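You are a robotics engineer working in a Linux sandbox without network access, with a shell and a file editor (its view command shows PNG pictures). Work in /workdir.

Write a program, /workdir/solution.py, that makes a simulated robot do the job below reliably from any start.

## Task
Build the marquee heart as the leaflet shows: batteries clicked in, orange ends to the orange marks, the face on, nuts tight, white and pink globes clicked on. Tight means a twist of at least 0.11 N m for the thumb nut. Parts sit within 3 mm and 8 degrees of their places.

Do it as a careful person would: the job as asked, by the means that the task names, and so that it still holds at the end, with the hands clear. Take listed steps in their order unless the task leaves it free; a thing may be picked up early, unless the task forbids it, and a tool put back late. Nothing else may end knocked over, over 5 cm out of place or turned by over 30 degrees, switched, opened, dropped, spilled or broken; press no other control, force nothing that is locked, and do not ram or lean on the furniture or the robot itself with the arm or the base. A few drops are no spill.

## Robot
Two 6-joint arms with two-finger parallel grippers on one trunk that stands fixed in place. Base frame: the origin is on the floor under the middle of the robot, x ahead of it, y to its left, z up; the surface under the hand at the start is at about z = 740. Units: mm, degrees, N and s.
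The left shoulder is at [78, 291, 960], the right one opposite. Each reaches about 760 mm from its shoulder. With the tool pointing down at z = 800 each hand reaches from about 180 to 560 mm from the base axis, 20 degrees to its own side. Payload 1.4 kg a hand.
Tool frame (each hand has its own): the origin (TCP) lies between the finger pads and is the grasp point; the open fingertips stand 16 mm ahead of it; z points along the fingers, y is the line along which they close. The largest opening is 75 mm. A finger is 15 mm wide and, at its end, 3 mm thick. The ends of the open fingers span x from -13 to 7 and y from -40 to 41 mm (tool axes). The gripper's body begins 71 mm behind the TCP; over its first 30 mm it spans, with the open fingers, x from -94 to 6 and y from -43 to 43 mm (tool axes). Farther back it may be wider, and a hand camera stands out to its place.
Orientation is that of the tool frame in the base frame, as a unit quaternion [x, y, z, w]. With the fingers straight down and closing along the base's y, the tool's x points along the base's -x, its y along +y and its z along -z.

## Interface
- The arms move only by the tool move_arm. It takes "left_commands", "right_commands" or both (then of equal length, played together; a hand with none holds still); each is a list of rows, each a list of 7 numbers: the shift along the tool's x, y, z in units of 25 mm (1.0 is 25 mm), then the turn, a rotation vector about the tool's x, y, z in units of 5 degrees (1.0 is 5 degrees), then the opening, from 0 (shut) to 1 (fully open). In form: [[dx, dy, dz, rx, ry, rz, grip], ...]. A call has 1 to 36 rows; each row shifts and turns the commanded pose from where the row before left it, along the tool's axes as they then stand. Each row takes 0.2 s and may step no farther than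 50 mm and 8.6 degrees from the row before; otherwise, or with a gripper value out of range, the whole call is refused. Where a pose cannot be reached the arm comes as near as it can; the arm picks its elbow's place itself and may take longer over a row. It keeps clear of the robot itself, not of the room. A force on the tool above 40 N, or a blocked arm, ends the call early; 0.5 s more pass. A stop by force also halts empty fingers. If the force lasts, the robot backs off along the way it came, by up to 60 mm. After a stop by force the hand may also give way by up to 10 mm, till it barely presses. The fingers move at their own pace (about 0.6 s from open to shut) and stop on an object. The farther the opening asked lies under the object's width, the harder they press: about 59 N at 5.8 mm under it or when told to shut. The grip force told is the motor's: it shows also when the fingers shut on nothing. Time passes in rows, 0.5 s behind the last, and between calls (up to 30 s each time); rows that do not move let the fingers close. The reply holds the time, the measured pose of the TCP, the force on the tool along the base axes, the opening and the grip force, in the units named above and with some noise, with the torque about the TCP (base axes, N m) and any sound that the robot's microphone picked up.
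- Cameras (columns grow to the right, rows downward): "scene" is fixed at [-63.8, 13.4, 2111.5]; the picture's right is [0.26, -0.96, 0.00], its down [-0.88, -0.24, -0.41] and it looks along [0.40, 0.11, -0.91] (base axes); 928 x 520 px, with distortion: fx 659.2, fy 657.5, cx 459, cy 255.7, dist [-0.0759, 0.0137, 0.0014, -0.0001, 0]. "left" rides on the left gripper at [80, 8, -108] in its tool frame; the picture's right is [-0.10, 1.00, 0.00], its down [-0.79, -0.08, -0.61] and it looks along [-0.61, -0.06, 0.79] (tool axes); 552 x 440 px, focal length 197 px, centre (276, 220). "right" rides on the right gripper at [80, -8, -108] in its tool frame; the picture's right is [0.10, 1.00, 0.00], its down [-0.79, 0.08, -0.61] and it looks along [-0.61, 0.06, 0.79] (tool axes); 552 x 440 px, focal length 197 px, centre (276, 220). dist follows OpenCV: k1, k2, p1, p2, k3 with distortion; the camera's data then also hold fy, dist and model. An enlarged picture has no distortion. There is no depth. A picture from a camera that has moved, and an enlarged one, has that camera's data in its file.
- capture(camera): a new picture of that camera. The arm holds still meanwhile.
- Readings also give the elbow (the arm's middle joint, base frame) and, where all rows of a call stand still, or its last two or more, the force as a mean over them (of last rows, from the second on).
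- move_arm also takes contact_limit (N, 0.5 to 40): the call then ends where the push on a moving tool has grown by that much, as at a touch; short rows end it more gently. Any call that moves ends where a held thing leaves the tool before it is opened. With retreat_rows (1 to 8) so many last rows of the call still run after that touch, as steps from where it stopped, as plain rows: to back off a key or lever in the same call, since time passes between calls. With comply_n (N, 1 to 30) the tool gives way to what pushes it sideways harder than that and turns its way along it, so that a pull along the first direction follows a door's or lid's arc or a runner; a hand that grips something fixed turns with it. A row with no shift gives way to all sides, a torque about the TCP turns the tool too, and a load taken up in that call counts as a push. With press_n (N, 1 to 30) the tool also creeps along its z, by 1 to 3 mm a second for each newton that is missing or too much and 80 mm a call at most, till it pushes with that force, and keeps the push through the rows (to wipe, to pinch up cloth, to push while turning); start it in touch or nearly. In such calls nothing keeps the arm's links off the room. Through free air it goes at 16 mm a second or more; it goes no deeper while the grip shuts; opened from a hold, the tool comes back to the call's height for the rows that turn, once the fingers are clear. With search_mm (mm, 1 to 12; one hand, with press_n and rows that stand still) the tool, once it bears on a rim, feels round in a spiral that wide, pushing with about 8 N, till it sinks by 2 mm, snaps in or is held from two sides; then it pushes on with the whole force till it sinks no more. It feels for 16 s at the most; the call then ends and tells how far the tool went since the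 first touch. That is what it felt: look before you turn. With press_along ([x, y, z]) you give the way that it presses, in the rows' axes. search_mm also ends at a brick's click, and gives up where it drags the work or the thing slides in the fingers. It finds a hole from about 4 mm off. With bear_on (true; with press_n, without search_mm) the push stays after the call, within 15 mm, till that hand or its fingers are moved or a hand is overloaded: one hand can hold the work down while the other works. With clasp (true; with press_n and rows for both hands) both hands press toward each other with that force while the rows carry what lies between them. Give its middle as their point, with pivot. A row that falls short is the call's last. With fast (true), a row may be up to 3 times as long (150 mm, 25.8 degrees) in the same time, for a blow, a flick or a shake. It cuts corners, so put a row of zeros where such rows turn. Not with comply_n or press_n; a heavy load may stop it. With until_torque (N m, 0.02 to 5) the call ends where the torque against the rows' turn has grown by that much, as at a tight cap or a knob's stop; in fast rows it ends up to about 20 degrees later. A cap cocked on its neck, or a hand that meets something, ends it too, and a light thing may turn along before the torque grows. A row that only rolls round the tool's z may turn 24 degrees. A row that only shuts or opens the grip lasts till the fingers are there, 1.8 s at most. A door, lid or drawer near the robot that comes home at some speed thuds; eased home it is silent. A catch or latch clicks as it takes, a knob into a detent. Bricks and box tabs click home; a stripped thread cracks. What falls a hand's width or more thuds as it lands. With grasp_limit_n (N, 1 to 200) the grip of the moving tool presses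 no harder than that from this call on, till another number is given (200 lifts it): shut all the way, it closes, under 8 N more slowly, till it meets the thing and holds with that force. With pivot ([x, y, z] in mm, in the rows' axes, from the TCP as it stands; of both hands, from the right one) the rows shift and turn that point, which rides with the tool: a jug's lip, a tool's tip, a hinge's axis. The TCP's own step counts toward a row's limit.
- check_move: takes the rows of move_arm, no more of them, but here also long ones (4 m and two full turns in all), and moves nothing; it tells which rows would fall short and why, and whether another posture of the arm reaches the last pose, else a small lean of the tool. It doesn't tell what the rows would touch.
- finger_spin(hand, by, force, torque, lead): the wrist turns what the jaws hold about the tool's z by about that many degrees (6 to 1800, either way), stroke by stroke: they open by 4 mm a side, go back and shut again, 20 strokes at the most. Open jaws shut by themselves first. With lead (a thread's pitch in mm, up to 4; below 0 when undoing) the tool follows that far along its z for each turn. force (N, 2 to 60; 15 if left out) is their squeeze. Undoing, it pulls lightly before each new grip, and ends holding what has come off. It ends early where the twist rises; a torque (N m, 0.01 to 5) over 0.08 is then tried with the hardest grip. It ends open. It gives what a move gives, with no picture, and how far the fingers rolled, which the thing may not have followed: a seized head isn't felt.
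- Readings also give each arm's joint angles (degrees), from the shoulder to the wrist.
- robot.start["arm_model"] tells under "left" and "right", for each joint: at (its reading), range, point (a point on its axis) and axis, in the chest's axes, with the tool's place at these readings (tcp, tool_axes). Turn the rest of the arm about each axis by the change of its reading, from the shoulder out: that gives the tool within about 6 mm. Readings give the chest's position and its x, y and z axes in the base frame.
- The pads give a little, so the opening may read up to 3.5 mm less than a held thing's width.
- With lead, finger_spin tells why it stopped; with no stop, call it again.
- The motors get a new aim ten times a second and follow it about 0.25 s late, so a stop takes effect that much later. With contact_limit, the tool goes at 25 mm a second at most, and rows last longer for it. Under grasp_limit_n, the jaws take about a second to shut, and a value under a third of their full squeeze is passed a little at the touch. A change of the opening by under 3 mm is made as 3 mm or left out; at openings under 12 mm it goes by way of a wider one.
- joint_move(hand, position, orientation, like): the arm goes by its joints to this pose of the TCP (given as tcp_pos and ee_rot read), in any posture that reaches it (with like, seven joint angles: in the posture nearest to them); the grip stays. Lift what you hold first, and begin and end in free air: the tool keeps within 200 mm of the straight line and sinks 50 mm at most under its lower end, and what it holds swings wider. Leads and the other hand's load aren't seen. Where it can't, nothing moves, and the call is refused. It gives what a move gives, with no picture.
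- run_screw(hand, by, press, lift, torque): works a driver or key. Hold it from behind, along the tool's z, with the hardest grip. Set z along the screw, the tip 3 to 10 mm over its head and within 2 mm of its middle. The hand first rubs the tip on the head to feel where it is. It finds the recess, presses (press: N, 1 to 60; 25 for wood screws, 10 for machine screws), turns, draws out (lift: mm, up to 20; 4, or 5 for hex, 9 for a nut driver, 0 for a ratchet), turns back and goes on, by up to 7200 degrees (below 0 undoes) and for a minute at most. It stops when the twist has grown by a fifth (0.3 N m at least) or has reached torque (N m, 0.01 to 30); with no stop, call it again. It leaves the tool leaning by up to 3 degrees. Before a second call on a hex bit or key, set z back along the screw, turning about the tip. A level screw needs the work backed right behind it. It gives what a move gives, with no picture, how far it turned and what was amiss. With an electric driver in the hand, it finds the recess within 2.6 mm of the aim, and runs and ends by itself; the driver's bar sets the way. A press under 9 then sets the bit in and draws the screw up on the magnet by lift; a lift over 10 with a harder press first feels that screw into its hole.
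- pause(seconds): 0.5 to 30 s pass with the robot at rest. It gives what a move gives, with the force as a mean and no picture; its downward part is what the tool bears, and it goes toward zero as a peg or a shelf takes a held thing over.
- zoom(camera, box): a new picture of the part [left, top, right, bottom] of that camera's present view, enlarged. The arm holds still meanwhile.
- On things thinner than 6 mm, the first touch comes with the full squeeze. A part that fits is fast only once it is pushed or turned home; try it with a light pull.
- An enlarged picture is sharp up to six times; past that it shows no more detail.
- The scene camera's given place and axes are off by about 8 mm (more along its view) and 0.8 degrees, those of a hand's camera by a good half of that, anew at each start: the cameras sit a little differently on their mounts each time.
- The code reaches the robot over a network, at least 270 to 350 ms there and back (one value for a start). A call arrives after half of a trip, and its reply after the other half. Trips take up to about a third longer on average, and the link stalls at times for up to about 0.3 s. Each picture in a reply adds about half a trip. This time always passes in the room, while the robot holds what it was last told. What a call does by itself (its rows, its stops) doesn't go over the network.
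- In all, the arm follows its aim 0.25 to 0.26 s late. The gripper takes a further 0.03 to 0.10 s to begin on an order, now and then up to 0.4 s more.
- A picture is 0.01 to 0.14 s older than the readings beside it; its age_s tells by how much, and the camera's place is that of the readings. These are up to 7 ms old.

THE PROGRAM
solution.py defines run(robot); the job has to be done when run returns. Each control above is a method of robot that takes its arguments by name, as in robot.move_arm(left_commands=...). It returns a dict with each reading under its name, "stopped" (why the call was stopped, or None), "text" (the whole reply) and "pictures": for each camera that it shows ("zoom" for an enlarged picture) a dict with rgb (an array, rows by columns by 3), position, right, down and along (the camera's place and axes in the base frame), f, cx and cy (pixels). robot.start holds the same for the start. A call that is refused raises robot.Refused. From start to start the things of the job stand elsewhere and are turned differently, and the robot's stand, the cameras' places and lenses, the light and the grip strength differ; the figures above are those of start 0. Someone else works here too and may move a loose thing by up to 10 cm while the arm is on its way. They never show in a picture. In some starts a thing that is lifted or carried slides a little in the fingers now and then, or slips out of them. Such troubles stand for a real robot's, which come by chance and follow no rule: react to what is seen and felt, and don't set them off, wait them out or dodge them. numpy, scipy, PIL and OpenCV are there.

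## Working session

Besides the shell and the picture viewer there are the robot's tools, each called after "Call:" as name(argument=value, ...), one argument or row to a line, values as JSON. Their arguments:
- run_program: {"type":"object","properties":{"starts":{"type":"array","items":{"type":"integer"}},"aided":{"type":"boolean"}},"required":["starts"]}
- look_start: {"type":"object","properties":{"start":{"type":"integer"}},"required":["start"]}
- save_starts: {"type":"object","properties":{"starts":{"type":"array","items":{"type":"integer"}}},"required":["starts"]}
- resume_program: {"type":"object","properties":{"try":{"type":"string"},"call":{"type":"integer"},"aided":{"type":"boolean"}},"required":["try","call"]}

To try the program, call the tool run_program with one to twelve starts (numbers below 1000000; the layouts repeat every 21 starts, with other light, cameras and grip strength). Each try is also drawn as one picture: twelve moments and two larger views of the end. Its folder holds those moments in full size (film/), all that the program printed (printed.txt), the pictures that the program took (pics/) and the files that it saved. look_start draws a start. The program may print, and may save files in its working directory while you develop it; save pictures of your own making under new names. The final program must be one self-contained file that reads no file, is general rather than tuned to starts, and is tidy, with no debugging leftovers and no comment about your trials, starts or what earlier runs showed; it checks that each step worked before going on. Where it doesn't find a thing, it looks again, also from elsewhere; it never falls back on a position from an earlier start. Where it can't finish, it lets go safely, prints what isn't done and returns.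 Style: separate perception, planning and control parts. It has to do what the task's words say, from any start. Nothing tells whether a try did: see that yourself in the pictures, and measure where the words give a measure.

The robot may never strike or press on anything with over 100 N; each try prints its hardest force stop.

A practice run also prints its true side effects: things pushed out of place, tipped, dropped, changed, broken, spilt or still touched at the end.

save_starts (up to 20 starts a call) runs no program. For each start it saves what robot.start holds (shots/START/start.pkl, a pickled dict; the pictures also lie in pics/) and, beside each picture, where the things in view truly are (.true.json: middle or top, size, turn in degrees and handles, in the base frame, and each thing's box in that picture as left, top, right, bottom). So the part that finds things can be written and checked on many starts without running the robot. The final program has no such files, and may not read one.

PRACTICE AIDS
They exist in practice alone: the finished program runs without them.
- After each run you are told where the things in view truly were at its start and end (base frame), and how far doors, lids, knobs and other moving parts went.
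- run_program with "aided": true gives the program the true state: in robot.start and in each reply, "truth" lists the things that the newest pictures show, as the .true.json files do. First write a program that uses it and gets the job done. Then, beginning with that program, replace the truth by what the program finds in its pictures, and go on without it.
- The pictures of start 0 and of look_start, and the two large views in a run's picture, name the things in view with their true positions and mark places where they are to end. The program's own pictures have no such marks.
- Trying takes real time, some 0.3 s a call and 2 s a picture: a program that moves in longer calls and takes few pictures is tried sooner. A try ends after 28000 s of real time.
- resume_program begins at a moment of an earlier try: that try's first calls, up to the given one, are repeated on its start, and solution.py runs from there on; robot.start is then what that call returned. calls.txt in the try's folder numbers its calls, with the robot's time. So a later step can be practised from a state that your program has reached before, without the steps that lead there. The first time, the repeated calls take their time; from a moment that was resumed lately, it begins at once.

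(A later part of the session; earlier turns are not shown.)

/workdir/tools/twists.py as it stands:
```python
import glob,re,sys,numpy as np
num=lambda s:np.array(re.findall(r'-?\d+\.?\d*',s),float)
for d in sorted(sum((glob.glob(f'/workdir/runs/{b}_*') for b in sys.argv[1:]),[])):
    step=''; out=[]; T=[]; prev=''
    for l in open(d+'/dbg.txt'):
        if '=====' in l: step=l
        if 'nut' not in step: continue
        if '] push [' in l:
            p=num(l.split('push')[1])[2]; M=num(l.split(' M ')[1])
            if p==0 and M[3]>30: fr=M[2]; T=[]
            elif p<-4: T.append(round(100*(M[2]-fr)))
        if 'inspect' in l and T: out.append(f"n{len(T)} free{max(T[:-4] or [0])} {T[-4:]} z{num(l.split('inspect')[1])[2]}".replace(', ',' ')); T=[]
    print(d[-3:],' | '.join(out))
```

Call:
run_program(
  starts=[525,526,527,528,529,532,535,540,541,542,543,544],
  aided=true,
)

```text
start 525: the program ran to its end; ended at 2682 s after 1379 calls; force stops 0; side effects: none; picture: runs/025_start525/film.png
truly, at the start (base frame, mm): heart back box middle [556.0, 187.0, 758.0], turned 93.0 degrees; red heart face middle [478.0, 476.0, 749.0], turned 71.0 degrees; white globe middle [335.0, 189.0, 752.0], turned 165.0 degrees; pink globe middle [493.0, -180.0, 760.0], turned 10.0 degrees; white globe middle [470.0, 33.0, 752.0], turned 81.0 degrees; pink globe middle [401.0, -79.0, 760.0], turned 93.0 degrees; white globe middle [396.0, 126.0, 752.0], turned 163.0 degrees; pink globe middle [421.0, -294.0, 752.0], turned -86.0 degrees; white globe middle [330.0, -107.0, 752.0], turned -143.0 degrees; pink globe middle [362.0, -216.0, 752.0], turned -124.0 degrees; white globe middle [377.0, 256.0, 752.0], turned -19.0 degrees; pink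 globe middle [356.0, -269.0, 752.0], turned -180.0 degrees; white globe middle [742.0, -119.0, 752.0], turned -42.0 degrees; pink globe middle [500.0, -37.0, 759.0], turned -5.0 degrees; battery middle [386.0, 19.0, 755.0], turned 0.0 degrees; battery middle [386.0, -25.0, 755.0], turned 0.0 degrees
truly, at the end (base frame, mm): heart back box middle [563.0, 183.0, 758.0], turned 91.0 degrees; red heart face middle [563.0, 182.0, 775.0], turned 92.0 degrees; white globe middle [568.0, 244.0, 786.0], turned -142.0 degrees; pink globe middle [486.0, 218.0, 786.0], turned -117.0 degrees; white globe middle [510.0, 181.0, 786.0], turned 170.0 degrees; pink globe middle [533.0, 270.0, 786.0], turned 100.0 degrees; white globe middle [496.0, 102.0, 786.0], turned 142.0 degrees; pink globe middle [604.0, 153.0, 786.0], turned 164.0 degrees; white globe middle [492.0, 259.0, 786.0], turned 154.0 degrees; pink globe middle [488.0, 144.0, 786.0], turned -99.0 degrees; white globe middle [636.0, 185.0, 786.0], turned 149.0 degrees; pink globe middle [537.0, 94.0, 786.0], turned 166.0 degrees; white globe middle [572.0, 122.0, 786.0], turned 150.0 degrees; pink globe middle [602.0, 214.0, 786.0], turned 64.0 degrees; thumb nut middle [594.0, 183.0, 777.0], turned 72.0 degrees; thumb nut middle [530.0, 130.0, 777.0], turned -160.0 degrees
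white globe 1: it has slid too far in the fingers
white globe 1: it has slid too far in the fingers
The heart is built.

start 526: the program ran to its end; ended at 2334 s after 1141 calls; force stops 0; side effects: none; picture: runs/025_start526/film.png
truly, at the start (base frame, mm): heart back box middle [377.0, 100.0, 758.0], turned -5.0 degrees; red heart face middle [492.0, 399.0, 749.0], turned 161.0 degrees; white globe middle [595.0, -119.0, 751.0], turned 96.0 degrees; pink globe middle [455.0, -357.0, 752.0], turned 79.0 degrees; white globe middle [527.0, -346.0, 752.0], turned -124.0 degrees; pink globe middle [648.0, -259.0, 752.0], turned -157.0 degrees; white globe middle [676.0, -139.0, 752.0], turned -144.0 degrees; pink globe middle [282.0, -201.0, 752.0], turned -35.0 degrees; white globe middle [279.0, -285.0, 752.0], turned -104.0 degrees; pink globe middle [567.0, 75.0, 752.0], turned 68.0 degrees; white globe middle [356.0, -374.0, 752.0], turned -160.0 degrees; pink globe middle [650.0, -200.0, 752.0], turned -178.0 degrees; white globe middle [413.0, -78.0, 752.0], turned -12.0 degrees; pink globe middle [363.0, -268.0, 760.0], turned 39.0 degrees; battery middle [336.0, -81.0, 755.0], turned 0.0 degrees; battery middle [336.0, -125.0, 755.0], turned 0.0 degrees
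truly, at the end (base frame, mm): heart back box middle [389.0, 88.0, 758.0], turned -5.0 degrees; red heart face middle [388.0, 88.0, 775.0], turned -5.0 degrees; white globe middle [449.0, 76.0, 786.0], turned 80.0 degrees; pink globe middle [355.0, 51.0, 786.0], turned -150.0 degrees; white globe middle [316.0, 164.0, 786.0], turned -140.0 degrees; pink globe middle [303.0, 124.0, 786.0], turned -128.0 degrees; white globe middle [473.0, 150.0, 786.0], turned -113.0 degrees; pink globe middle [479.0, 109.0, 786.0], turned 130.0 degrees; white globe middle [393.0, 142.0, 786.0], turned 3.0 degrees; pink globe middle [416.0, 46.0, 786.0], turned 132.0 degrees; white globe middle [328.0, 86.0, 786.0], turned -119.0 degrees; pink globe middle [358.0, 167.0, 786.0], turned -159.0 degrees; white globe middle [383.0, 16.0, 786.0], turned -94.0 degrees; pink globe middle [432.0, 161.0, 786.0], turned 115.0 degrees; thumb nut middle [443.0, 119.0, 777.0], turned -92.0 degrees; thumb nut middle [340.0, 127.0, 777.0], turned -6.0 degrees
The heart is built.

start 527: the program ran to its end; ended at 2838 s after 1363 calls; force stops 0; side effects: none; picture: runs/025_start527/film.png
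truly, at the start (base frame, mm): heart back box middle [471.0, 162.0, 758.0], turned 88.0 degrees; red heart face middle [445.0, 503.0, 749.0], turned -81.0 degrees; white globe middle [329.0, -126.0, 755.0], turned -130.0 degrees; pink globe middle [339.0, -334.0, 752.0], turned 85.0 degrees; white globe middle [294.0, 107.0, 752.0], turned -135.0 degrees; pink globe middle [430.0, -21.0, 760.0], turned -161.0 degrees; white globe middle [245.0, 224.0, 752.0], turned -153.0 degrees; pink globe middle [259.0, -298.0, 752.0], turned 140.0 degrees; white globe middle [411.0, -260.0, 752.0], turned 45.0 degrees; pink globe middle [554.0, -19.0, 752.0], turned -71.0 degrees; white globe middle [228.0, 136.0, 752.0], turned -180.0 degrees; pink globe middle [550.0, -177.0, 752.0], turned -67.0 degrees; white globe middle [270.0, -133.0, 760.0], turned -104.0 degrees; pink globe middle [573.0, -107.0, 752.0], turned 71.0 degrees; battery middle [286.0, 19.0, 755.0], turned 0.0 degrees; battery middle [286.0, -25.0, 755.0], turned 0.0 degrees
truly, at the end (base frame, mm): heart back box middle [470.0, 166.0, 758.0], turned 88.0 degrees; red heart face middle [470.0, 165.0, 775.0], turned 88.0 degrees; white globe middle [416.0, 168.0, 786.0], turned -158.0 degrees; pink globe middle [508.0, 134.0, 786.0], turned -132.0 degrees; white globe middle [542.0, 163.0, 786.0], turned 148.0 degrees; pink globe middle [511.0, 195.0, 786.0], turned -31.0 degrees; white globe middle [479.0, 226.0, 786.0], turned -158.0 degrees; pink globe middle [438.0, 79.0, 786.0], turned -172.0 degrees; white globe middle [474.0, 105.0, 786.0], turned -119.0 degrees; pink globe middle [445.0, 255.0, 786.0], turned 87.0 degrees; white globe middle [404.0, 247.0, 786.0], turned 105.0 degrees; pink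 globe middle [392.0, 132.0, 786.0], turned -122.0 degrees; white globe middle [398.0, 90.0, 786.0], turned -166.0 degrees; pink globe middle [395.0, 206.0, 786.0], turned -123.0 degrees; thumb nut middle [501.0, 165.0, 777.0], turned 68.0 degrees; thumb nut middle [437.0, 219.0, 777.0], turned -5.0 degrees
nut 1: it isn't on its seat
nut 1: it isn't on its seat
nut 3: it isn't on its seat
The heart is built.

start 528: the program ran to its end; ended at 2675 s after 1329 calls; force stops 0; side effects: none; picture: runs/025_start528/film.png
truly, at the start (base frame, mm): heart back box middle [465.0, 140.0, 758.0], turned -90.0 degrees; red heart face middle [515.0, 477.0, 749.0], turned -109.0 degrees; white globe middle [629.0, -310.0, 752.0], turned -36.0 degrees; pink globe middle [706.0, 39.0, 752.0], turned 19.0 degrees; white globe middle [361.0, -271.0, 752.0], turned -52.0 degrees; pink globe middle [477.0, -68.0, 759.0], turned 144.0 degrees; white globe middle [431.0, -77.0, 758.0], turned 48.0 degrees; pink globe middle [535.0, -175.0, 760.0], turned -69.0 degrees; white globe middle [693.0, -205.0, 752.0], turned -66.0 degrees; pink globe middle [634.0, -229.0, 752.0], turned -174.0 degrees; white globe middle [419.0, -248.0, 751.0], turned 18.0 degrees; pink globe middle [619.0, 187.0, 752.0], turned 38.0 degrees; white globe middle [460.0, -162.0, 760.0], turned 116.0 degrees; pink globe middle [331.0, 34.0, 752.0], turned -4.0 degrees; battery middle [386.0, 19.0, 755.0], turned 0.0 degrees; battery middle [386.0, -25.0, 755.0], turned 0.0 degrees
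truly, at the end (base frame, mm): heart back box middle [454.0, 157.0, 758.0], turned -92.0 degrees; red heart face middle [454.0, 157.0, 775.0], turned -92.0 degrees; white globe middle [450.0, 218.0, 786.0], turned -50.0 degrees; pink globe middle [416.0, 189.0, 786.0], turned 41.0 degrees; white globe middle [526.0, 233.0, 786.0], turned 17.0 degrees; pink globe middle [529.0, 117.0, 786.0], turned 40.0 degrees; white globe middle [382.0, 160.0, 786.0], turned -114.0 degrees; pink globe middle [532.0, 191.0, 786.0], turned -90.0 degrees; white globe middle [508.0, 155.0, 786.0], turned 48.0 degrees; pink globe middle [486.0, 244.0, 786.0], turned -92.0 degrees; white globe middle [520.0, 76.0, 786.0], turned 25.0 degrees; pink globe middle [413.0, 128.0, 786.0], turned -131.0 degrees; white globe middle [445.0, 97.0, 786.0], turned -151.0 degrees; pink globe middle [478.0, 68.0, 786.0], turned -112.0 degrees; thumb nut middle [487.0, 104.0, 777.0], turned -93.0 degrees; thumb nut middle [423.0, 158.0, 777.0], turned 24.0 degrees
bringing far parts near: stopped in row 1 (left hand): the held thing left the tool; the commanded pose is now the measured one
the face: stopped in row 4 (left hand): the held thing left the tool; the commanded pose is now the measured one
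The heart is built.

start 529: the program ran to its end; ended at 6414 s after 3663 calls; force stops 0; side effects: heart globe on the floor; picture: runs/025_start529/film.png
truly, at the start (base frame, mm): heart back box middle [468.0, 185.0, 758.0], turned 96.0 degrees; red heart face middle [385.0, 504.0, 749.0], turned -51.0 degrees; white globe middle [265.0, -119.0, 760.0], turned -95.0 degrees; pink globe middle [370.0, 23.0, 752.0], turned 179.0 degrees; white globe middle [318.0, 183.0, 752.0], turned -73.0 degrees; pink globe middle [550.0, -155.0, 752.0], turned -19.0 degrees; white globe middle [254.0, -194.0, 760.0], turned 79.0 degrees; pink globe middle [514.0, -244.0, 752.0], turned 38.0 degrees; white globe middle [261.0, 138.0, 752.0], turned -118.0 degrees; pink globe middle [333.0, -98.0, 759.0], turned -177.0 degrees; white globe middle [329.0, -184.0, 756.0], turned 43.0 degrees; pink globe middle [402.0, -129.0, 760.0], turned -154.0 degrees; white globe middle [575.0, -3.0, 752.0], turned -51.0 degrees; pink globe middle [256.0, -290.0, 752.0], turned -71.0 degrees; battery middle [286.0, 19.0, 755.0], turned 0.0 degrees; battery middle [286.0, -25.0, 755.0], turned 0.0 degrees
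truly, at the end (base frame, mm): heart back box middle [482.0, 177.0, 758.0], turned 96.0 degrees; red heart face middle [482.0, 177.0, 775.0], turned 96.0 degrees; white globe middle [405.0, 247.0, 786.0], turned -63.0 degrees; pink globe middle [370.0, 23.0, 752.0], turned 179.0 degrees; white globe middle [554.0, 185.0, 786.0], turned 173.0 degrees; pink globe middle [550.0, -155.0, 752.0], turned -19.0 degrees; white globe middle [239.0, -471.0, 11.0], turned -71.0 degrees; pink globe middle [514.0, -244.0, 752.0], turned 38.0 degrees; white globe middle [482.0, 238.0, 786.0], turned -97.0 degrees; pink globe middle [332.0, -95.0, 758.0], turned 126.0 degrees; white globe middle [429.0, 171.0, 786.0], turned -158.0 degrees; pink globe middle [400.0, -126.0, 760.0], turned 119.0 degrees; white globe middle [423.0, 91.0, 786.0], turned 162.0 degrees; pink globe middle [256.0, -290.0, 752.0], turned -71.0 degrees; thumb nut middle [513.0, 180.0, 777.0], turned 49.0 degrees; thumb nut middle [453.0, 121.0, 777.0], turned -2.0 degrees
the face: stopped in row 6 (left hand): the held thing left the tool; the commanded pose is now the measured one
white globe 6: it can't be brought into a hold that suits its seat
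white globe 6: it can't be brought into a hold that suits its seat
white globe 6: no hand can get at it
white globe 6: no hand can get at it
white globe 6: no hand can get at it
white globe 6: no hand can get at it
Giving up: white globe 6 didn't work in 6 attempts
Not done: white globe 6, pink globe 1, pink globe 2, pink globe 3, pink globe 4, pink globe 5, pink globe 6

start 532: the program ran to its end; ended at 2614 s after 1260 calls; force stops 0; side effects: none; picture: runs/025_start532/film.png
truly, at the start (base frame, mm): heart back box middle [415.0, 90.0, 758.0], turned -90.0 degrees; red heart face middle [474.0, 373.0, 749.0], turned 175.0 degrees; white globe middle [513.0, -37.0, 751.0], turned 95.0 degrees; pink globe middle [624.0, -86.0, 752.0], turned 142.0 degrees; white globe middle [663.0, -269.0, 752.0], turned 26.0 degrees; pink globe middle [367.0, -216.0, 760.0], turned 105.0 degrees; white globe middle [535.0, -231.0, 760.0], turned 71.0 degrees; pink globe middle [477.0, -305.0, 751.0], turned 75.0 degrees; white globe middle [382.0, -167.0, 756.0], turned 9.0 degrees; pink globe middle [475.0, -345.0, 752.0], turned -95.0 degrees; white globe middle [646.0, 3.0, 752.0], turned 141.0 degrees; pink globe middle [639.0, -175.0, 752.0], turned -7.0 degrees; white globe middle [636.0, 71.0, 752.0], turned 162.0 degrees; pink globe middle [367.0, -313.0, 752.0], turned -25.0 degrees; battery middle [336.0, -31.0, 755.0], turned 0.0 degrees; battery middle [336.0, -75.0, 755.0], turned 0.0 degrees
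truly, at the end (base frame, mm): heart back box middle [419.0, 96.0, 758.0], turned -94.0 degrees; red heart face middle [419.0, 96.0, 775.0], turned -94.0 degrees; white globe middle [347.0, 101.0, 786.0], turned 145.0 degrees; pink globe middle [377.0, 68.0, 786.0], turned -83.0 degrees; white globe middle [493.0, 170.0, 786.0], turned -141.0 degrees; pink globe middle [441.0, 6.0, 786.0], turned -115.0 degrees; white globe middle [472.0, 93.0, 786.0], turned 160.0 degrees; pink globe middle [497.0, 128.0, 786.0], turned -57.0 degrees; white globe middle [416.0, 157.0, 786.0], turned 166.0 degrees; pink globe middle [381.0, 129.0, 786.0], turned 150.0 degrees; white globe middle [482.0, 13.0, 786.0], turned -163.0 degrees; pink globe middle [492.0, 54.0, 786.0], turned 119.0 degrees; white globe middle [408.0, 36.0, 786.0], turned 136.0 degrees; pink globe middle [453.0, 182.0, 786.0], turned 114.0 degrees; thumb nut middle [388.0, 98.0, 777.0], turned -25.0 degrees; thumb nut middle [457.0, 146.0, 777.0], turned -95.0 degrees
The heart is built.

start 535: the program ran to its end; ended at 2764 s after 1389 calls; force stops 0; side effects: none; picture: runs/025_start535/film.png
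truly, at the start (base frame, mm): heart back box middle [465.0, -10.0, 758.0], turned -90.0 degrees; red heart face middle [464.0, 318.0, 749.0], turned 100.0 degrees; white globe middle [480.0, 143.0, 752.0], turned -72.0 degrees; pink globe middle [545.0, -298.0, 760.0], turned 160.0 degrees; white globe middle [499.0, -309.0, 760.0], turned -61.0 degrees; pink globe middle [709.0, -281.0, 752.0], turned 141.0 degrees; white globe middle [494.0, -442.0, 752.0], turned -127.0 degrees; pink globe middle [327.0, -134.0, 752.0], turned 169.0 degrees; white globe middle [557.0, -396.0, 752.0], turned 27.0 degrees; pink globe middle [635.0, -178.0, 752.0], turned 82.0 degrees; white globe middle [408.0, -460.0, 752.0], turned 168.0 degrees; pink globe middle [391.0, -363.0, 753.0], turned -120.0 degrees; white globe middle [635.0, -15.0, 752.0], turned 172.0 degrees; pink globe middle [649.0, -339.0, 752.0], turned -48.0 degrees; battery middle [386.0, -131.0, 755.0], turned 0.0 degrees; battery middle [386.0, -175.0, 755.0], turned 0.0 degrees
truly, at the end (base frame, mm): heart back box middle [456.0, -3.0, 758.0], turned -90.0 degrees; red heart face middle [456.0, -4.0, 775.0], turned -90.0 degrees; white globe middle [384.0, -3.0, 786.0], turned 107.0 degrees; pink globe middle [532.0, -41.0, 786.0], turned 170.0 degrees; white globe middle [525.0, -82.0, 786.0], turned -155.0 degrees; pink globe middle [485.0, 85.0, 786.0], turned 50.0 degrees; white globe middle [526.0, 75.0, 786.0], turned -114.0 degrees; pink globe middle [417.0, -34.0, 786.0], turned -110.0 degrees; white globe middle [510.0, -3.0, 786.0], turned -125.0 degrees; pink globe middle [484.0, -92.0, 786.0], turned -166.0 degrees; white globe middle [450.0, 57.0, 786.0], turned 109.0 degrees; pink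 globe middle [533.0, 33.0, 786.0], turned 170.0 degrees; white globe middle [449.0, -64.0, 786.0], turned -150.0 degrees; pink globe middle [417.0, 27.0, 786.0], turned -82.0 degrees; thumb nut middle [491.0, -55.0, 777.0], turned -57.0 degrees; thumb nut middle [491.0, 49.0, 777.0], turned 39.0 degrees
nut 1: the box isn't where it was
nut 1: the box isn't where it was
nut 3: it isn't on its seat
nut 3: stopped in row 5 (left hand): the held thing left the tool; the commanded pose is now the measured one
The heart is built.

start 540: the program ran to its end; ended at 2767 s after 1310 calls; force stops 0; side effects: none; picture: runs/025_start540/film.png
truly, at the start (base frame, mm): heart back box middle [368.0, 107.0, 758.0], turned -91.0 degrees; red heart face middle [430.0, 435.0, 749.0], turned 34.0 degrees; white globe middle [395.0, -242.0, 760.0], turned 71.0 degrees; pink globe middle [228.0, 26.0, 752.0], turned -76.0 degrees; white globe middle [330.0, -180.0, 756.0], turned -50.0 degrees; pink globe middle [538.0, -65.0, 752.0], turned 95.0 degrees; white globe middle [329.0, -226.0, 756.0], turned -15.0 degrees; pink globe middle [568.0, 126.0, 752.0], turned 156.0 degrees; white globe middle [489.0, -329.0, 752.0], turned -86.0 degrees; pink globe middle [271.0, -325.0, 752.0], turned -61.0 degrees; white globe middle [530.0, -185.0, 752.0], turned 17.0 degrees; pink globe middle [277.0, -230.0, 760.0], turned -77.0 degrees; white globe middle [586.0, -149.0, 752.0], turned 7.0 degrees; pink globe middle [584.0, -220.0, 752.0], turned 147.0 degrees; battery middle [286.0, -31.0, 755.0], turned 0.0 degrees; battery middle [286.0, -75.0, 755.0], turned 0.0 degrees
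truly, at the end (base frame, mm): heart back box middle [369.0, 99.0, 758.0], turned -91.0 degrees; red heart face middle [369.0, 99.0, 775.0], turned -91.0 degrees; white globe middle [423.0, 98.0, 786.0], turned 163.0 degrees; pink globe middle [329.0, 69.0, 786.0], turned 103.0 degrees; white globe middle [297.0, 100.0, 786.0], turned -68.0 degrees; pink globe middle [445.0, 60.0, 786.0], turned -151.0 degrees; white globe middle [362.0, 38.0, 786.0], turned 142.0 degrees; pink globe middle [396.0, 10.0, 786.0], turned 135.0 degrees; white globe middle [440.0, 176.0, 786.0], turned -110.0 degrees; pink globe middle [330.0, 130.0, 786.0], turned -135.0 degrees; white globe middle [437.0, 19.0, 786.0], turned 160.0 degrees; pink globe middle [447.0, 134.0, 786.0], turned 153.0 degrees; white globe middle [364.0, 160.0, 786.0], turned 166.0 degrees; pink globe middle [399.0, 186.0, 786.0], turned -135.0 degrees; thumb nut middle [338.0, 99.0, 777.0], turned -161.0 degrees; thumb nut middle [405.0, 150.0, 777.0], turned -174.0 degrees
nut 1: it isn't on its seat
The heart is built.

start 541: the program ran to its end; ended at 2517 s after 1169 calls; force stops 0; side effects: none; picture: runs/025_start541/film.png
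truly, at the start (base frame, mm): heart back box middle [360.0, 118.0, 758.0], turned -88.0 degrees; red heart face middle [442.0, 508.0, 749.0], turned 163.0 degrees; white globe middle [454.0, -31.0, 754.0], turned 158.0 degrees; pink globe middle [425.0, -337.0, 752.0], turned 13.0 degrees; white globe middle [346.0, -229.0, 760.0], turned -120.0 degrees; pink globe middle [345.0, -331.0, 752.0], turned -4.0 degrees; white globe middle [284.0, -111.0, 760.0], turned -19.0 degrees; pink globe middle [477.0, -246.0, 760.0], turned 120.0 degrees; white globe middle [545.0, -141.0, 752.0], turned 176.0 degrees; pink globe middle [478.0, -298.0, 752.0], turned -162.0 degrees; white globe middle [224.0, -197.0, 752.0], turned 92.0 degrees; pink globe middle [459.0, -158.0, 760.0], turned -135.0 degrees; white globe middle [512.0, 26.0, 752.0], turned -157.0 degrees; pink globe middle [457.0, -68.0, 760.0], turned -177.0 degrees; battery middle [286.0, -31.0, 755.0], turned 0.0 degrees; battery middle [286.0, -75.0, 755.0], turned 0.0 degrees
truly, at the end (base frame, mm): heart back box middle [344.0, 129.0, 758.0], turned -89.0 degrees; red heart face middle [344.0, 129.0, 775.0], turned -89.0 degrees; white globe middle [338.0, 68.0, 786.0], turned -28.0 degrees; pink globe middle [420.0, 167.0, 786.0], turned -107.0 degrees; white globe middle [336.0, 190.0, 786.0], turned -137.0 degrees; pink globe middle [304.0, 159.0, 786.0], turned -95.0 degrees; white globe middle [414.0, 51.0, 786.0], turned -129.0 degrees; pink globe middle [371.0, 217.0, 786.0], turned -160.0 degrees; white globe middle [397.0, 130.0, 786.0], turned -104.0 degrees; pink globe middle [420.0, 93.0, 786.0], turned -90.0 degrees; white globe middle [412.0, 208.0, 786.0], turned -156.0 degrees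; pink globe middle [373.0, 41.0, 786.0], turned -136.0 degrees; white globe middle [271.0, 128.0, 786.0], turned 120.0 degrees; pink globe middle [304.0, 98.0, 786.0], turned -112.0 degrees; thumb nut middle [313.0, 128.0, 777.0], turned -79.0 degrees; thumb nut middle [379.0, 77.0, 777.0], turned -163.0 degrees
nut 2: it isn't on its seat
The heart is built.

start 542: the program ran to its end; ended at 2338 s after 1123 calls; force stops 0; side effects: none; picture: runs/025_start542/film.png
truly, at the start (base frame, mm): heart back box middle [527.0, 134.0, 758.0], turned 90.0 degrees; red heart face middle [556.0, 446.0, 749.0], turned -141.0 degrees; white globe middle [468.0, -83.0, 764.0], turned -88.0 degrees; pink globe middle [460.0, -247.0, 760.0], turned 69.0 degrees; white globe middle [448.0, -344.0, 752.0], turned 13.0 degrees; pink globe middle [481.0, -123.0, 760.0], turned -8.0 degrees; white globe middle [713.0, -181.0, 752.0], turned -10.0 degrees; pink globe middle [535.0, -339.0, 752.0], turned 11.0 degrees; white globe middle [658.0, -269.0, 752.0], turned 18.0 degrees; pink globe middle [615.0, -149.0, 752.0], turned 23.0 degrees; white globe middle [433.0, -146.0, 751.0], turned -35.0 degrees; pink globe middle [383.0, 114.0, 752.0], turned 155.0 degrees; white globe middle [649.0, -200.0, 752.0], turned -168.0 degrees; pink globe middle [382.0, -315.0, 752.0], turned -25.0 degrees; battery middle [386.0, -31.0, 755.0], turned 0.0 degrees; battery middle [386.0, -75.0, 755.0], turned 0.0 degrees
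truly, at the end (base frame, mm): heart back box middle [524.0, 143.0, 758.0], turned 90.0 degrees; red heart face middle [524.0, 143.0, 775.0], turned 90.0 degrees; white globe middle [596.0, 144.0, 786.0], turned -61.0 degrees; pink globe middle [448.0, 105.0, 786.0], turned -155.0 degrees; white globe middle [531.0, 82.0, 786.0], turned 163.0 degrees; pink globe middle [495.0, 231.0, 786.0], turned 176.0 degrees; white globe middle [470.0, 142.0, 786.0], turned -44.0 degrees; pink globe middle [564.0, 113.0, 786.0], turned 150.0 degrees; white globe middle [455.0, 64.0, 786.0], turned -165.0 degrees; pink globe middle [447.0, 179.0, 786.0], turned 30.0 degrees; white globe middle [530.0, 204.0, 786.0], turned -117.0 degrees; pink globe middle [563.0, 174.0, 786.0], turned 85.0 degrees; white globe middle [454.0, 221.0, 786.0], turned 154.0 degrees; pink globe middle [496.0, 55.0, 786.0], turned -177.0 degrees; thumb nut middle [489.0, 91.0, 777.0], turned -71.0 degrees; thumb nut middle [555.0, 143.0, 777.0], turned -145.0 degrees
The heart is built.

start 543: the program ran to its end; ended at 2592 s after 1267 calls; force stops 0; side effects: none; picture: runs/025_start543/film.png
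truly, at the start (base frame, mm): heart back box middle [415.0, 90.0, 758.0], turned -90.0 degrees; red heart face middle [449.0, 427.0, 749.0], turned -90.0 degrees; white globe middle [370.0, 273.0, 752.0], turned -88.0 degrees; pink globe middle [349.0, -131.0, 760.0], turned -91.0 degrees; white globe middle [519.0, -317.0, 752.0], turned 140.0 degrees; pink globe middle [452.0, -300.0, 752.0], turned -70.0 degrees; white globe middle [558.0, -17.0, 752.0], turned -174.0 degrees; pink globe middle [624.0, -160.0, 752.0], turned -55.0 degrees; white globe middle [571.0, 193.0, 752.0], turned -173.0 degrees; pink globe middle [387.0, -206.0, 758.0], turned 79.0 degrees; white globe middle [659.0, -211.0, 752.0], turned 1.0 degrees; pink globe middle [581.0, 78.0, 752.0], turned 154.0 degrees; white globe middle [584.0, -98.0, 752.0], turned 147.0 degrees; pink globe middle [482.0, -215.0, 760.0], turned -30.0 degrees; battery middle [346.0, -24.0, 755.0], turned -1.0 degrees; battery middle [345.0, -68.0, 755.0], turned -1.0 degrees
truly, at the end (base frame, mm): heart back box middle [426.0, 89.0, 758.0], turned -94.0 degrees; red heart face middle [427.0, 90.0, 775.0], turned -94.0 degrees; white globe middle [490.0, 6.0, 786.0], turned 98.0 degrees; pink globe middle [449.0, -1.0, 786.0], turned -25.0 degrees; white globe middle [424.0, 150.0, 786.0], turned -164.0 degrees; pink globe middle [461.0, 175.0, 786.0], turned 130.0 degrees; white globe middle [354.0, 94.0, 786.0], turned 114.0 degrees; pink globe middle [505.0, 121.0, 786.0], turned 161.0 degrees; white globe middle [416.0, 29.0, 786.0], turned 159.0 degrees; pink globe middle [389.0, 122.0, 786.0], turned -42.0 degrees; white globe middle [501.0, 163.0, 786.0], turned -134.0 degrees; pink globe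 middle [385.0, 61.0, 786.0], turned 162.0 degrees; white globe middle [480.0, 85.0, 786.0], turned -155.0 degrees; pink globe middle [500.0, 47.0, 786.0], turned 127.0 degrees; thumb nut middle [396.0, 91.0, 777.0], turned 52.0 degrees; thumb nut middle [458.0, 35.0, 777.0], turned -74.0 degrees
pink globe 3: it doesn't find its seat
The heart is built.

start 544: the program ran to its end; ended at 2905 s after 1357 calls; force stops 0; side effects: none; picture: runs/025_start544/film.png
truly, at the start (base frame, mm): heart back box middle [431.0, 168.0, 758.0], turned -82.0 degrees; red heart face middle [524.0, 504.0, 749.0], turned 138.0 degrees; white globe middle [561.0, -9.0, 752.0], turned -81.0 degrees; pink globe middle [480.0, -267.0, 752.0], turned -69.0 degrees; white globe middle [429.0, -249.0, 752.0], turned -88.0 degrees; pink globe middle [343.0, -171.0, 760.0], turned 109.0 degrees; white globe middle [616.0, -31.0, 752.0], turned 110.0 degrees; pink globe middle [284.0, -85.0, 751.0], turned 142.0 degrees; white globe middle [355.0, -250.0, 752.0], turned 33.0 degrees; pink globe middle [600.0, -140.0, 751.0], turned 125.0 degrees; white globe middle [637.0, -100.0, 752.0], turned 121.0 degrees; pink globe middle [631.0, 132.0, 752.0], turned 67.0 degrees; white globe middle [456.0, -66.0, 760.0], turned -91.0 degrees; pink globe middle [461.0, -110.0, 760.0], turned -34.0 degrees; battery middle [336.0, 19.0, 755.0], turned 0.0 degrees; battery middle [336.0, -25.0, 755.0], turned 0.0 degrees
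truly, at the end (base frame, mm): heart back box middle [429.0, 175.0, 758.0], turned -84.0 degrees; red heart face middle [429.0, 175.0, 775.0], turned -84.0 degrees; white globe middle [357.0, 168.0, 786.0], turned -107.0 degrees; pink globe middle [501.0, 220.0, 786.0], turned 116.0 degrees; white globe middle [490.0, 260.0, 786.0], turned 1.0 degrees; pink globe middle [466.0, 90.0, 786.0], turned 104.0 degrees; white globe middle [505.0, 104.0, 786.0], turned -140.0 degrees; pink globe middle [448.0, 266.0, 786.0], turned -45.0 degrees; white globe middle [416.0, 235.0, 786.0], turned 125.0 degrees; pink globe middle [508.0, 146.0, 786.0], turned 33.0 degrees; white globe middle [482.0, 181.0, 786.0], turned 18.0 degrees; pink globe middle [386.0, 201.0, 786.0], turned 28.0 degrees; white globe middle [428.0, 114.0, 786.0], turned -92.0 degrees; pink globe middle [392.0, 141.0, 786.0], turned -125.0 degrees; thumb nut middle [398.0, 172.0, 777.0], turned -61.0 degrees; thumb nut middle [458.0, 230.0, 777.0], turned -57.0 degrees
nut 3: it isn't on its seat
pink globe 1: it isn't in the fingers
pink globe 5: stopped in row 2 (left hand): the held thing left the tool; the commanded pose is now the measured one
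The heart is built.
```

```bash
cd /workdir && rm -rf /tmp/src_025 && cp -r src /tmp/src_025 && grep -n "=====\|FAILED\|SOUND.*thud\|SEARCH" runs/025_start529/dbg.txt | cut -c1-190 | head -70
```

```text
2:[82] ===== battery 1 call 82 t 176.0
8:[91] SOUND thud
10:[92] SOUND thud
26:[107] ===== battery 2 call 107 t 240.1
47:[129] ===== the face call 129 t 279.1
54:[139] FAILED stopped in row 6 (left hand): the held thing left the tool; the commanded pose is now the measured one < command follow _follow2 slide take fetch lay_face_on put_face_on pers
71:[166] ===== nut 1 call 166 t 344.7
196:[343] ===== nut 2 call 343 t 728.7
309:[500] ===== nut 3 call 500 t 1071.9
423:[658] ===== white globe 1 call 658 t 1420.6
454:[699] ===== white globe 2 call 699 t 1502.8
457:[744] SEARCH white globe (array([573.64,  -4.92, 751.74]), 1) [[551.0, -77.0, 754.0], [260.0, -124.0, 763.0], [325.0, -187.0, 757.0], [254.0, 133.0, 753.0], [248.0, -192.0, 763.0]]
496:[798] ===== white globe 3 call 798 t 1691.8
526:[838] ===== white globe 4 call 838 t 1771.7
567:[893] ===== white globe 5 call 893 t 1880.3
597:[931] ===== white globe 6 call 931 t 1960.8
600:[978] SEARCH white globe (array([ 248.48, -191.89,  762.56]), 1) [[751.0, -383.0, 757.0]]
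602:[1024] SEARCH white globe (array([ 750.98, -383.18,  757.1 ]), 2) [[752.0, -384.0, 756.0]]
603:[1062] SEARCH white globe () [[748.0, -472.0, 755.0]]
605:[1108] SEARCH white globe (array([ 747.56, -472.18,  755.46]), 1) [[749.0, -475.0, 756.0]]
607:[1154] SEARCH white globe (array([ 748.52, -475.05,  755.89]), 2) [[753.0, -385.0, 759.0]]
608:[1192] SEARCH white globe () [[753.0, -474.0, 756.0]]
610:[1238] SEARCH white globe (array([ 752.82, -474.24,  756.33]), 1) [[751.0, -384.0, 761.0]]
612:[1284] SEARCH white globe (array([ 750.96, -384.01,  760.79]), 2) [[752.0, -475.0, 757.0]]
613:[1322] SEARCH white globe () [[752.0, -475.0, 757.0]]
615:[1368] SEARCH white globe (array([ 751.66, -475.29,  757.16]), 3) [[752.0, -385.0, 760.0]]
616:[1406] SEARCH white globe () [[749.0, -470.0, 759.0]]
618:[1452] SEARCH white globe (array([ 749.49, -469.63,  758.6 ]), 1) [[749.0, -384.0, 762.0]]
620:[1498] SEARCH white globe (array([ 749.46, -384.03,  762.11]), 2) [[755.0, -386.0, 757.0]]
621:[1536] SEARCH white globe () [[754.0, -475.0, 757.0]]
623:[1582] SEARCH white globe (array([ 753.52, -475.37,  756.81]), 1) [[752.0, -472.0, 757.0]]
624:[1582] FAILED it can't be brought into a hold that suits its seat < fetch click_in persist do _do2 build run run <module> _run_code
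627:[1628] SEARCH white globe (array([ 752.09, -472.23,  756.89]), 2) [[753.0, -385.0, 759.0]]
628:[1666] SEARCH white globe () [[753.0, -385.0, 759.0]]
630:[1712] SEARCH white globe (array([ 753.46, -385.37,  758.84]), 3) [[753.0, -385.0, 759.0]]
631:[1750] SEARCH white globe () [[753.0, -385.0, 759.0]]
633:[1796] SEARCH white globe (array([ 752.9 , -384.9 ,  758.91]), 4) [[752.0, -473.0, 758.0]]
634:[1834] SEARCH white globe () [[752.0, -473.0, 758.0]]
636:[1880] SEARCH white globe (array([ 752.09, -472.55,  757.57]), 5) [[750.0, -384.0, 762.0]]
637:[1918] SEARCH white globe () [[752.0, -472.0, 757.0]]
639:[1964] SEARCH white globe (array([ 752.34, -472.09,  757.32]), 1) [[752.0, -471.0, 758.0]]
641:[2010] SEARCH white globe (array([ 751.5 , -471.48,  757.54]), 2) [[755.0, -386.0, 759.0]]
642:[2048] SEARCH white globe () [[755.0, -386.0, 759.0]]
644:[2094] SEARCH white globe (array([ 755.16, -385.8 ,  758.81]), 3) [[753.0, -473.0, 757.0]]
645:[2132] SEARCH white globe () [[753.0, -473.0, 757.0]]
647:[2178] SEARCH white globe (array([ 752.81, -473.41,  757.49]), 4) [[754.0, -473.0, 757.0]]
648:[2216] SEARCH white globe () [[754.0, -473.0, 757.0]]
650:[2262] SEARCH white globe (array([ 753.98, -473.45,  756.83]), 5) [[751.0, -442.0, 761.0]]
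651:[2300] SEARCH white globe () [[751.0, -442.0, 761.0]]
653:[2346] SEARCH white globe (array([ 750.66, -442.36,  760.79]), 6) [[754.0, -473.0, 757.0]]
654:[2346] FAILED it can't be brought into a hold that suits its seat < fetch click_in persist do _do2 build run run <module> _run_code
656:[2384] SEARCH white globe () [[754.0, -473.0, 757.0]]
658:[2430] SEARCH white globe (array([ 753.66, -472.8 ,  757.01]), 7) [[751.0, -465.0, 752.0]]
659:[2468] SEARCH white globe () [[753.0, -442.0, 758.0]]
661:[2514] SEARCH white globe (array([ 753.01, -441.99,  758.47]), 1) [[754.0, -474.0, 757.0]]
663:[2560] SEARCH white globe (array([ 754.49, -474.26,  756.75]), 2) [[757.0, -478.0, 756.0]]
664:[2598] SEARCH white globe () [[757.0, -478.0, 756.0]]
666:[2600] FAILED no hand can get at it < hover fetch click_in persist do _do2 build run run <module>
668:[2638] SEARCH white globe () [[755.0, -442.0, 760.0]]
671:[2684] SEARCH white globe (array([ 754.72, -442.15,  759.74]), 1) [[758.0, -475.0, 757.0]]
673:[2730] SEARCH white globe (array([ 758.33, -474.9 ,  756.59]), 2) [[757.0, -387.0, 760.0]]
674:[2768] SEARCH white globe () [[757.0, -387.0, 760.0]]
676:[2814] SEARCH white globe (array([ 757.21, -386.74,  759.7 ]), 3) [[762.0, -386.0, 756.0]]
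677:[2852] SEARCH white globe () [[762.0, -386.0, 756.0]]
679:[2898] SEARCH white globe (array([ 761.76, -385.91,  755.91]), 4) [[759.0, -387.0, 759.0]]
680:[2936] SEARCH white globe () [[759.0, -387.0, 759.0]]
682:[2982] SEARCH white globe (array([ 758.52, -387.12,  759.21]), 5) [[759.0, -478.0, 756.0]]
683:[3020] SEARCH white globe () [[759.0, -478.0, 756.0]]
685:[3022] FAILED no hand can get at it < hover fetch click_in persist do _do2 build run run <module>
687:[3060] SEARCH white globe () [[763.0, -472.0, 753.0]]
```

```bash
cd /workdir && python tools/twists.py 025 | cut -c1-200
```

```text
525 n42 free15 [13 21 28 27] z0.2 | n55 free17 [20 26 23 30] z-0.2 | n29 free6 [9 18 44 43] z-0.4
526 n18 free6 [2 14 27 28] z0.2 | n24 free19 [22 30 12 30] z-0.4 | n24 free18 [21 35 15 29] z-0.4
527 n25 free22 [16 10 27 33] z-0.1 | n32 free35 [22 12 12 26] z-0.4 | n29 free20 [6 30 10 29] z-0.2
528 n68 free23 [32 13 23 33] z0.4 | n19 free4 [6 14 25 27] z-0.1 | n31 free11 [6 16 25 31] z-0.2
529 n24 free15 [18 27 15 27] z0.1 | n21 free4 [17 24 15 24] z-0.7 | n22 free19 [20 31 15 31] z0.2
532 n22 free7 [6 20 37 34] z-0.1 | n22 free7 [6 15 25 33] z-0.5 | n18 free4 [-1 17 33 34] z-0.2
535 n28 free16 [18 21 31 28] z-0.4 | n26 free14 [19 13 25 30] z0.2 | n22 free14 [19 30 15 30] z0.3
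540 n34 free10 [23 29 15 34] z-0.8 | n18 free7 [6 18 28 26] z0.2 | n27 free27 [17 9 14 25] z-0.1
541 n17 free5 [3 0 24 28] z-0.2 | n27 free12 [26 9 23 38] z-0.2 | n30 free24 [32 18 16 34] z-0.1
542 n34 free10 [4 16 40 35] z0.3 | n22 free8 [3 23 37 26] z-0.2 | n25 free10 [8 7 26 31] z0.0
543 n26 free23 [25 -3 18 26] z-0.7 | n25 free5 [10 28 21 28] z-0.6 | n23 free20 [26 13 12 28] z-0.3
544 n30 free20 [26 10 23 32] z-0.0 | n24 free8 [3 16 29 32] z-0.5 | n40 free12 [7 9 28 27] z-0.5
```

```bash
cd /workdir && sed -n 1,26p runs/025_start529/dbg.txt | cut -c1-900; cat tools/q.py | head -30; python tools/q.py 025_start529 82 95
```

```text
[82] stock [array([1., 0., 0.]), array([1., 0., 0.])] [('b', 280, 18, 757, -0.0, 0.95), ('b', 280, -26, 757, -0.0, 0.89), ('n', 395, -297, 748, 1.0, 0.93), ('n', 224, -71, 752, 0.0, 0.92), ('n', 300, -268, 751, 1.0, 0.84), ('w', 574, -5, 752, -0.5, 0.93), ('w', 260, -124, 763, 0.1, 0.9), ('w', 325, -187, 757, 0.2, 0.82), ('w', 312, 185, 753, 0.2, 0.81), ('w', 254, 133, 753, -0.0, 0.81), ('w', 248, -192, 763, 0.3, 0.65), ('p', 395, -131, 759, 0.0, 0.98), ('p', 332, -99, 760, 0.2, 0.97), ('p', 543, -154, 753, 0.2, 0.96), ('p', 513, -243, 753, 0.0, 0.96), ('p', 252, -294, 753, 0.2, 0.91), ('p', 369, 22, 753, 0.2, 0.88)]
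[82] ===== battery 1 call 82 t 176.0
[82] plan battery L pick [277.6  18.2 769.1] ax [-0. -0. -1.] place [470.1 183.9 767.2] ax [ 0. -0. -1.] last
[84] refresh battery True [281.1  17.5 755.1] ax [1.   0.01 0.01] q0.96 1 true [286.0, 19.0, 755.0] tilt 10 yaw 0.0
[84] plan battery L pick [278.7  17.4 767.6] ax [ 0.01  0.01 -1.  ] place [470.1 183.9 767.2] ax [ 0. -0. -1.] last
[86] refresh battery True [281.7  18.2 756.4] ax [ 1.  0. -0.] q0.94 2 true [286.0, 19.0, 755.0] tilt 10 yaw 0.0
[90] settle [-0.53 -0.13  0.18] [ 0.14  0.15 -0.11]
[91] SOUND thud
[91] fingers 0 -> 12.8 40.8
[92] SOUND thud
[93] hold [-3.9 -1.1 12.1] ax [-1.    0.    0.02] q1.00 n68 true [288.0, 18.0, 797.0] tilt 10 yaw 1.0
[95] hold [-3.9 -1.2 12. ] ax [-1.    0.01  0.02] q0.99 n68 true [474.0, 185.0, 781.0] tilt 11 yaw 96.0
[96] measure box [ 0.57 -0.02 -0.19 -0.12 -0.12  0.05] q0.74 n556
[97] offset [-1.3  0.5 13.4]
[98] offset [-1.9  0.5 12.9]
[99] offset [ 0.4  0.1 13.8]
[100] offset [ 0.4 -0.4  4.5]
[101] push [ 0.  0. -3.  0.  0.  0.] off [ 0.1 -0.3  0.3] F [ 1.1 -0.3  2.2] M [ 0.04  0.05 -0.05] w 12.8
[101] offset [ 0.1 -0.3  4.7]
[102] SOUND snap
[102] push [  0   0 -10   0   0   0] off [-1.1  0.  -1.3] F [-0.4 -0.6  7.9] M [ 0.01  0.06 -0.04] w 12.8
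[103] push [0 0 0 0 0 0] off [-0.1 -0.2  0.2] F [-1.8  0.4 -0.6] M [ 0.   -0.01  0.01] w 12.8
[104] fingers 20.86 -> 20.6 0.1
[106] measure box [-0.07  0.16  0.45 -0.12 -0.16  0.08] q0.74 n557
[107] inspect [-1.2 -0.   0.7  1.8 -1.1 -0.1] true [474.0, 187.0, 754.0] tilt 11 yaw 96.0
[107] ===== battery 2 call 107 t 240.1
import pickle,sys,numpy as np
np.set_printoptions(precision=1,suppress=True,linewidth=200)
L=pickle.load(open(f'/workdir/runs/{sys.argv[1]}/log.pkl','rb'))
known=('z of','mean force','_tcp_pos','_ee_rot','_ft_force','_wrist_torque','_grip_width','_grasp_force','_joint angles','_elbow','time','text','pictures','stopped','truth','chest position','chest axes')
for n in range(int(sys.argv[2]),int(sys.argv[3])+1):
    e=L[n]; r=e['reply']
    if e['name']!='move_arm': continue
    h='left' if 'left_commands' in e['args'] else 'right'; m=e.get('move')
    print(n,h[0],len(e['args'][h+'_commands']),r['time'],np.array(r[h+'_joint angles']),np.array(r[h+'_tcp_pos']).round(),np.array(r[h+'_ft_force']).round(),r[h+'_grip_width'],*(['aim',np.degrees(m['aim']).round(),'miss',m['miss'][:3].round()] if m else []),{k[:60]:str(v)[:80] for k,v in r.items() if not k.endswith(known)} or '')
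83 l 16 197.8 [ 54.1  13.8   0.  124.1  23.2  76.9 -65.6] [269.  14. 838.] [1. 0. 2.] 75.1 aim [-54.  14. 124.  23. -13.  65.] miss [-0.  1. -2.] 
85 l 22 203.9 [ 48.   32.4   0.  101.7  42.9  89.4  47.7] [277.   8. 815.] [-0.  0.  1.] 22.9 aim [-48.  33. 102.  43.  -1. -48.] miss [-1. -0.  2.] 
87 l 4 206.3 [ 47.5  35.    0.  102.8  39.5  89.1  47.3] [279.  10. 795.] [-1. -0.  0.] 22.9 aim [-47.  36. 103.  39.  -1. -47.] miss [-0.  0.  0.] 
88 l 5 208.2 [ 47.8  38.6   0.  103.7  35.2  89.6  47.7] [279.   8. 768.] [-0.  0.  2.] 22.9 aim [-48.  39. 104.  35.  -0. -48.] miss [ 1. -1. -1.] 
89 l 2 209.5 [ 47.8  38.5   0.  103.8  34.8  89.2  47.5] [279.   7. 769.] [ 2. -2. -0.] 22.9 aim [-48.  38. 105.  35.  -1. -47.] miss [ 1. -2. -1.] 
90 l 2 210.8 [ 47.8  38.3   0.  103.9  35.3  89.3  47.5] [277.   9. 769.] [ 3. -2. -1.] 22.9 aim [-48.  37. 105.  35.  -1. -48.] miss [-1. -0.  0.] 
91 l 2 212.6 [ 47.8  38.3   0.  104.1  35.4  89.3  47.6] [276.  10. 769.] [ 1. -1.  1.] 12.8 {'heard': 'thud'}
92 l 7 214.8 [ 47.6  33.3   0.  101.4  42.8  89.4  47.4] [279.  10. 810.] [ 0. -0. -2.] 12.8 aim [-47.  33. 101.  43.  -1. -47.] miss [-0. -0.  1.] {'heard': 'thud'}
94 l 23 220.9 [ 10.2  39.8   0.   94.9  42.6  89.1 105.3] [473. 180. 794.] [-0.  0.  2.] 12.8 aim [ -10.   41.   95.   43.   -1. -105.] miss [-1. -2. -1.] 
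```

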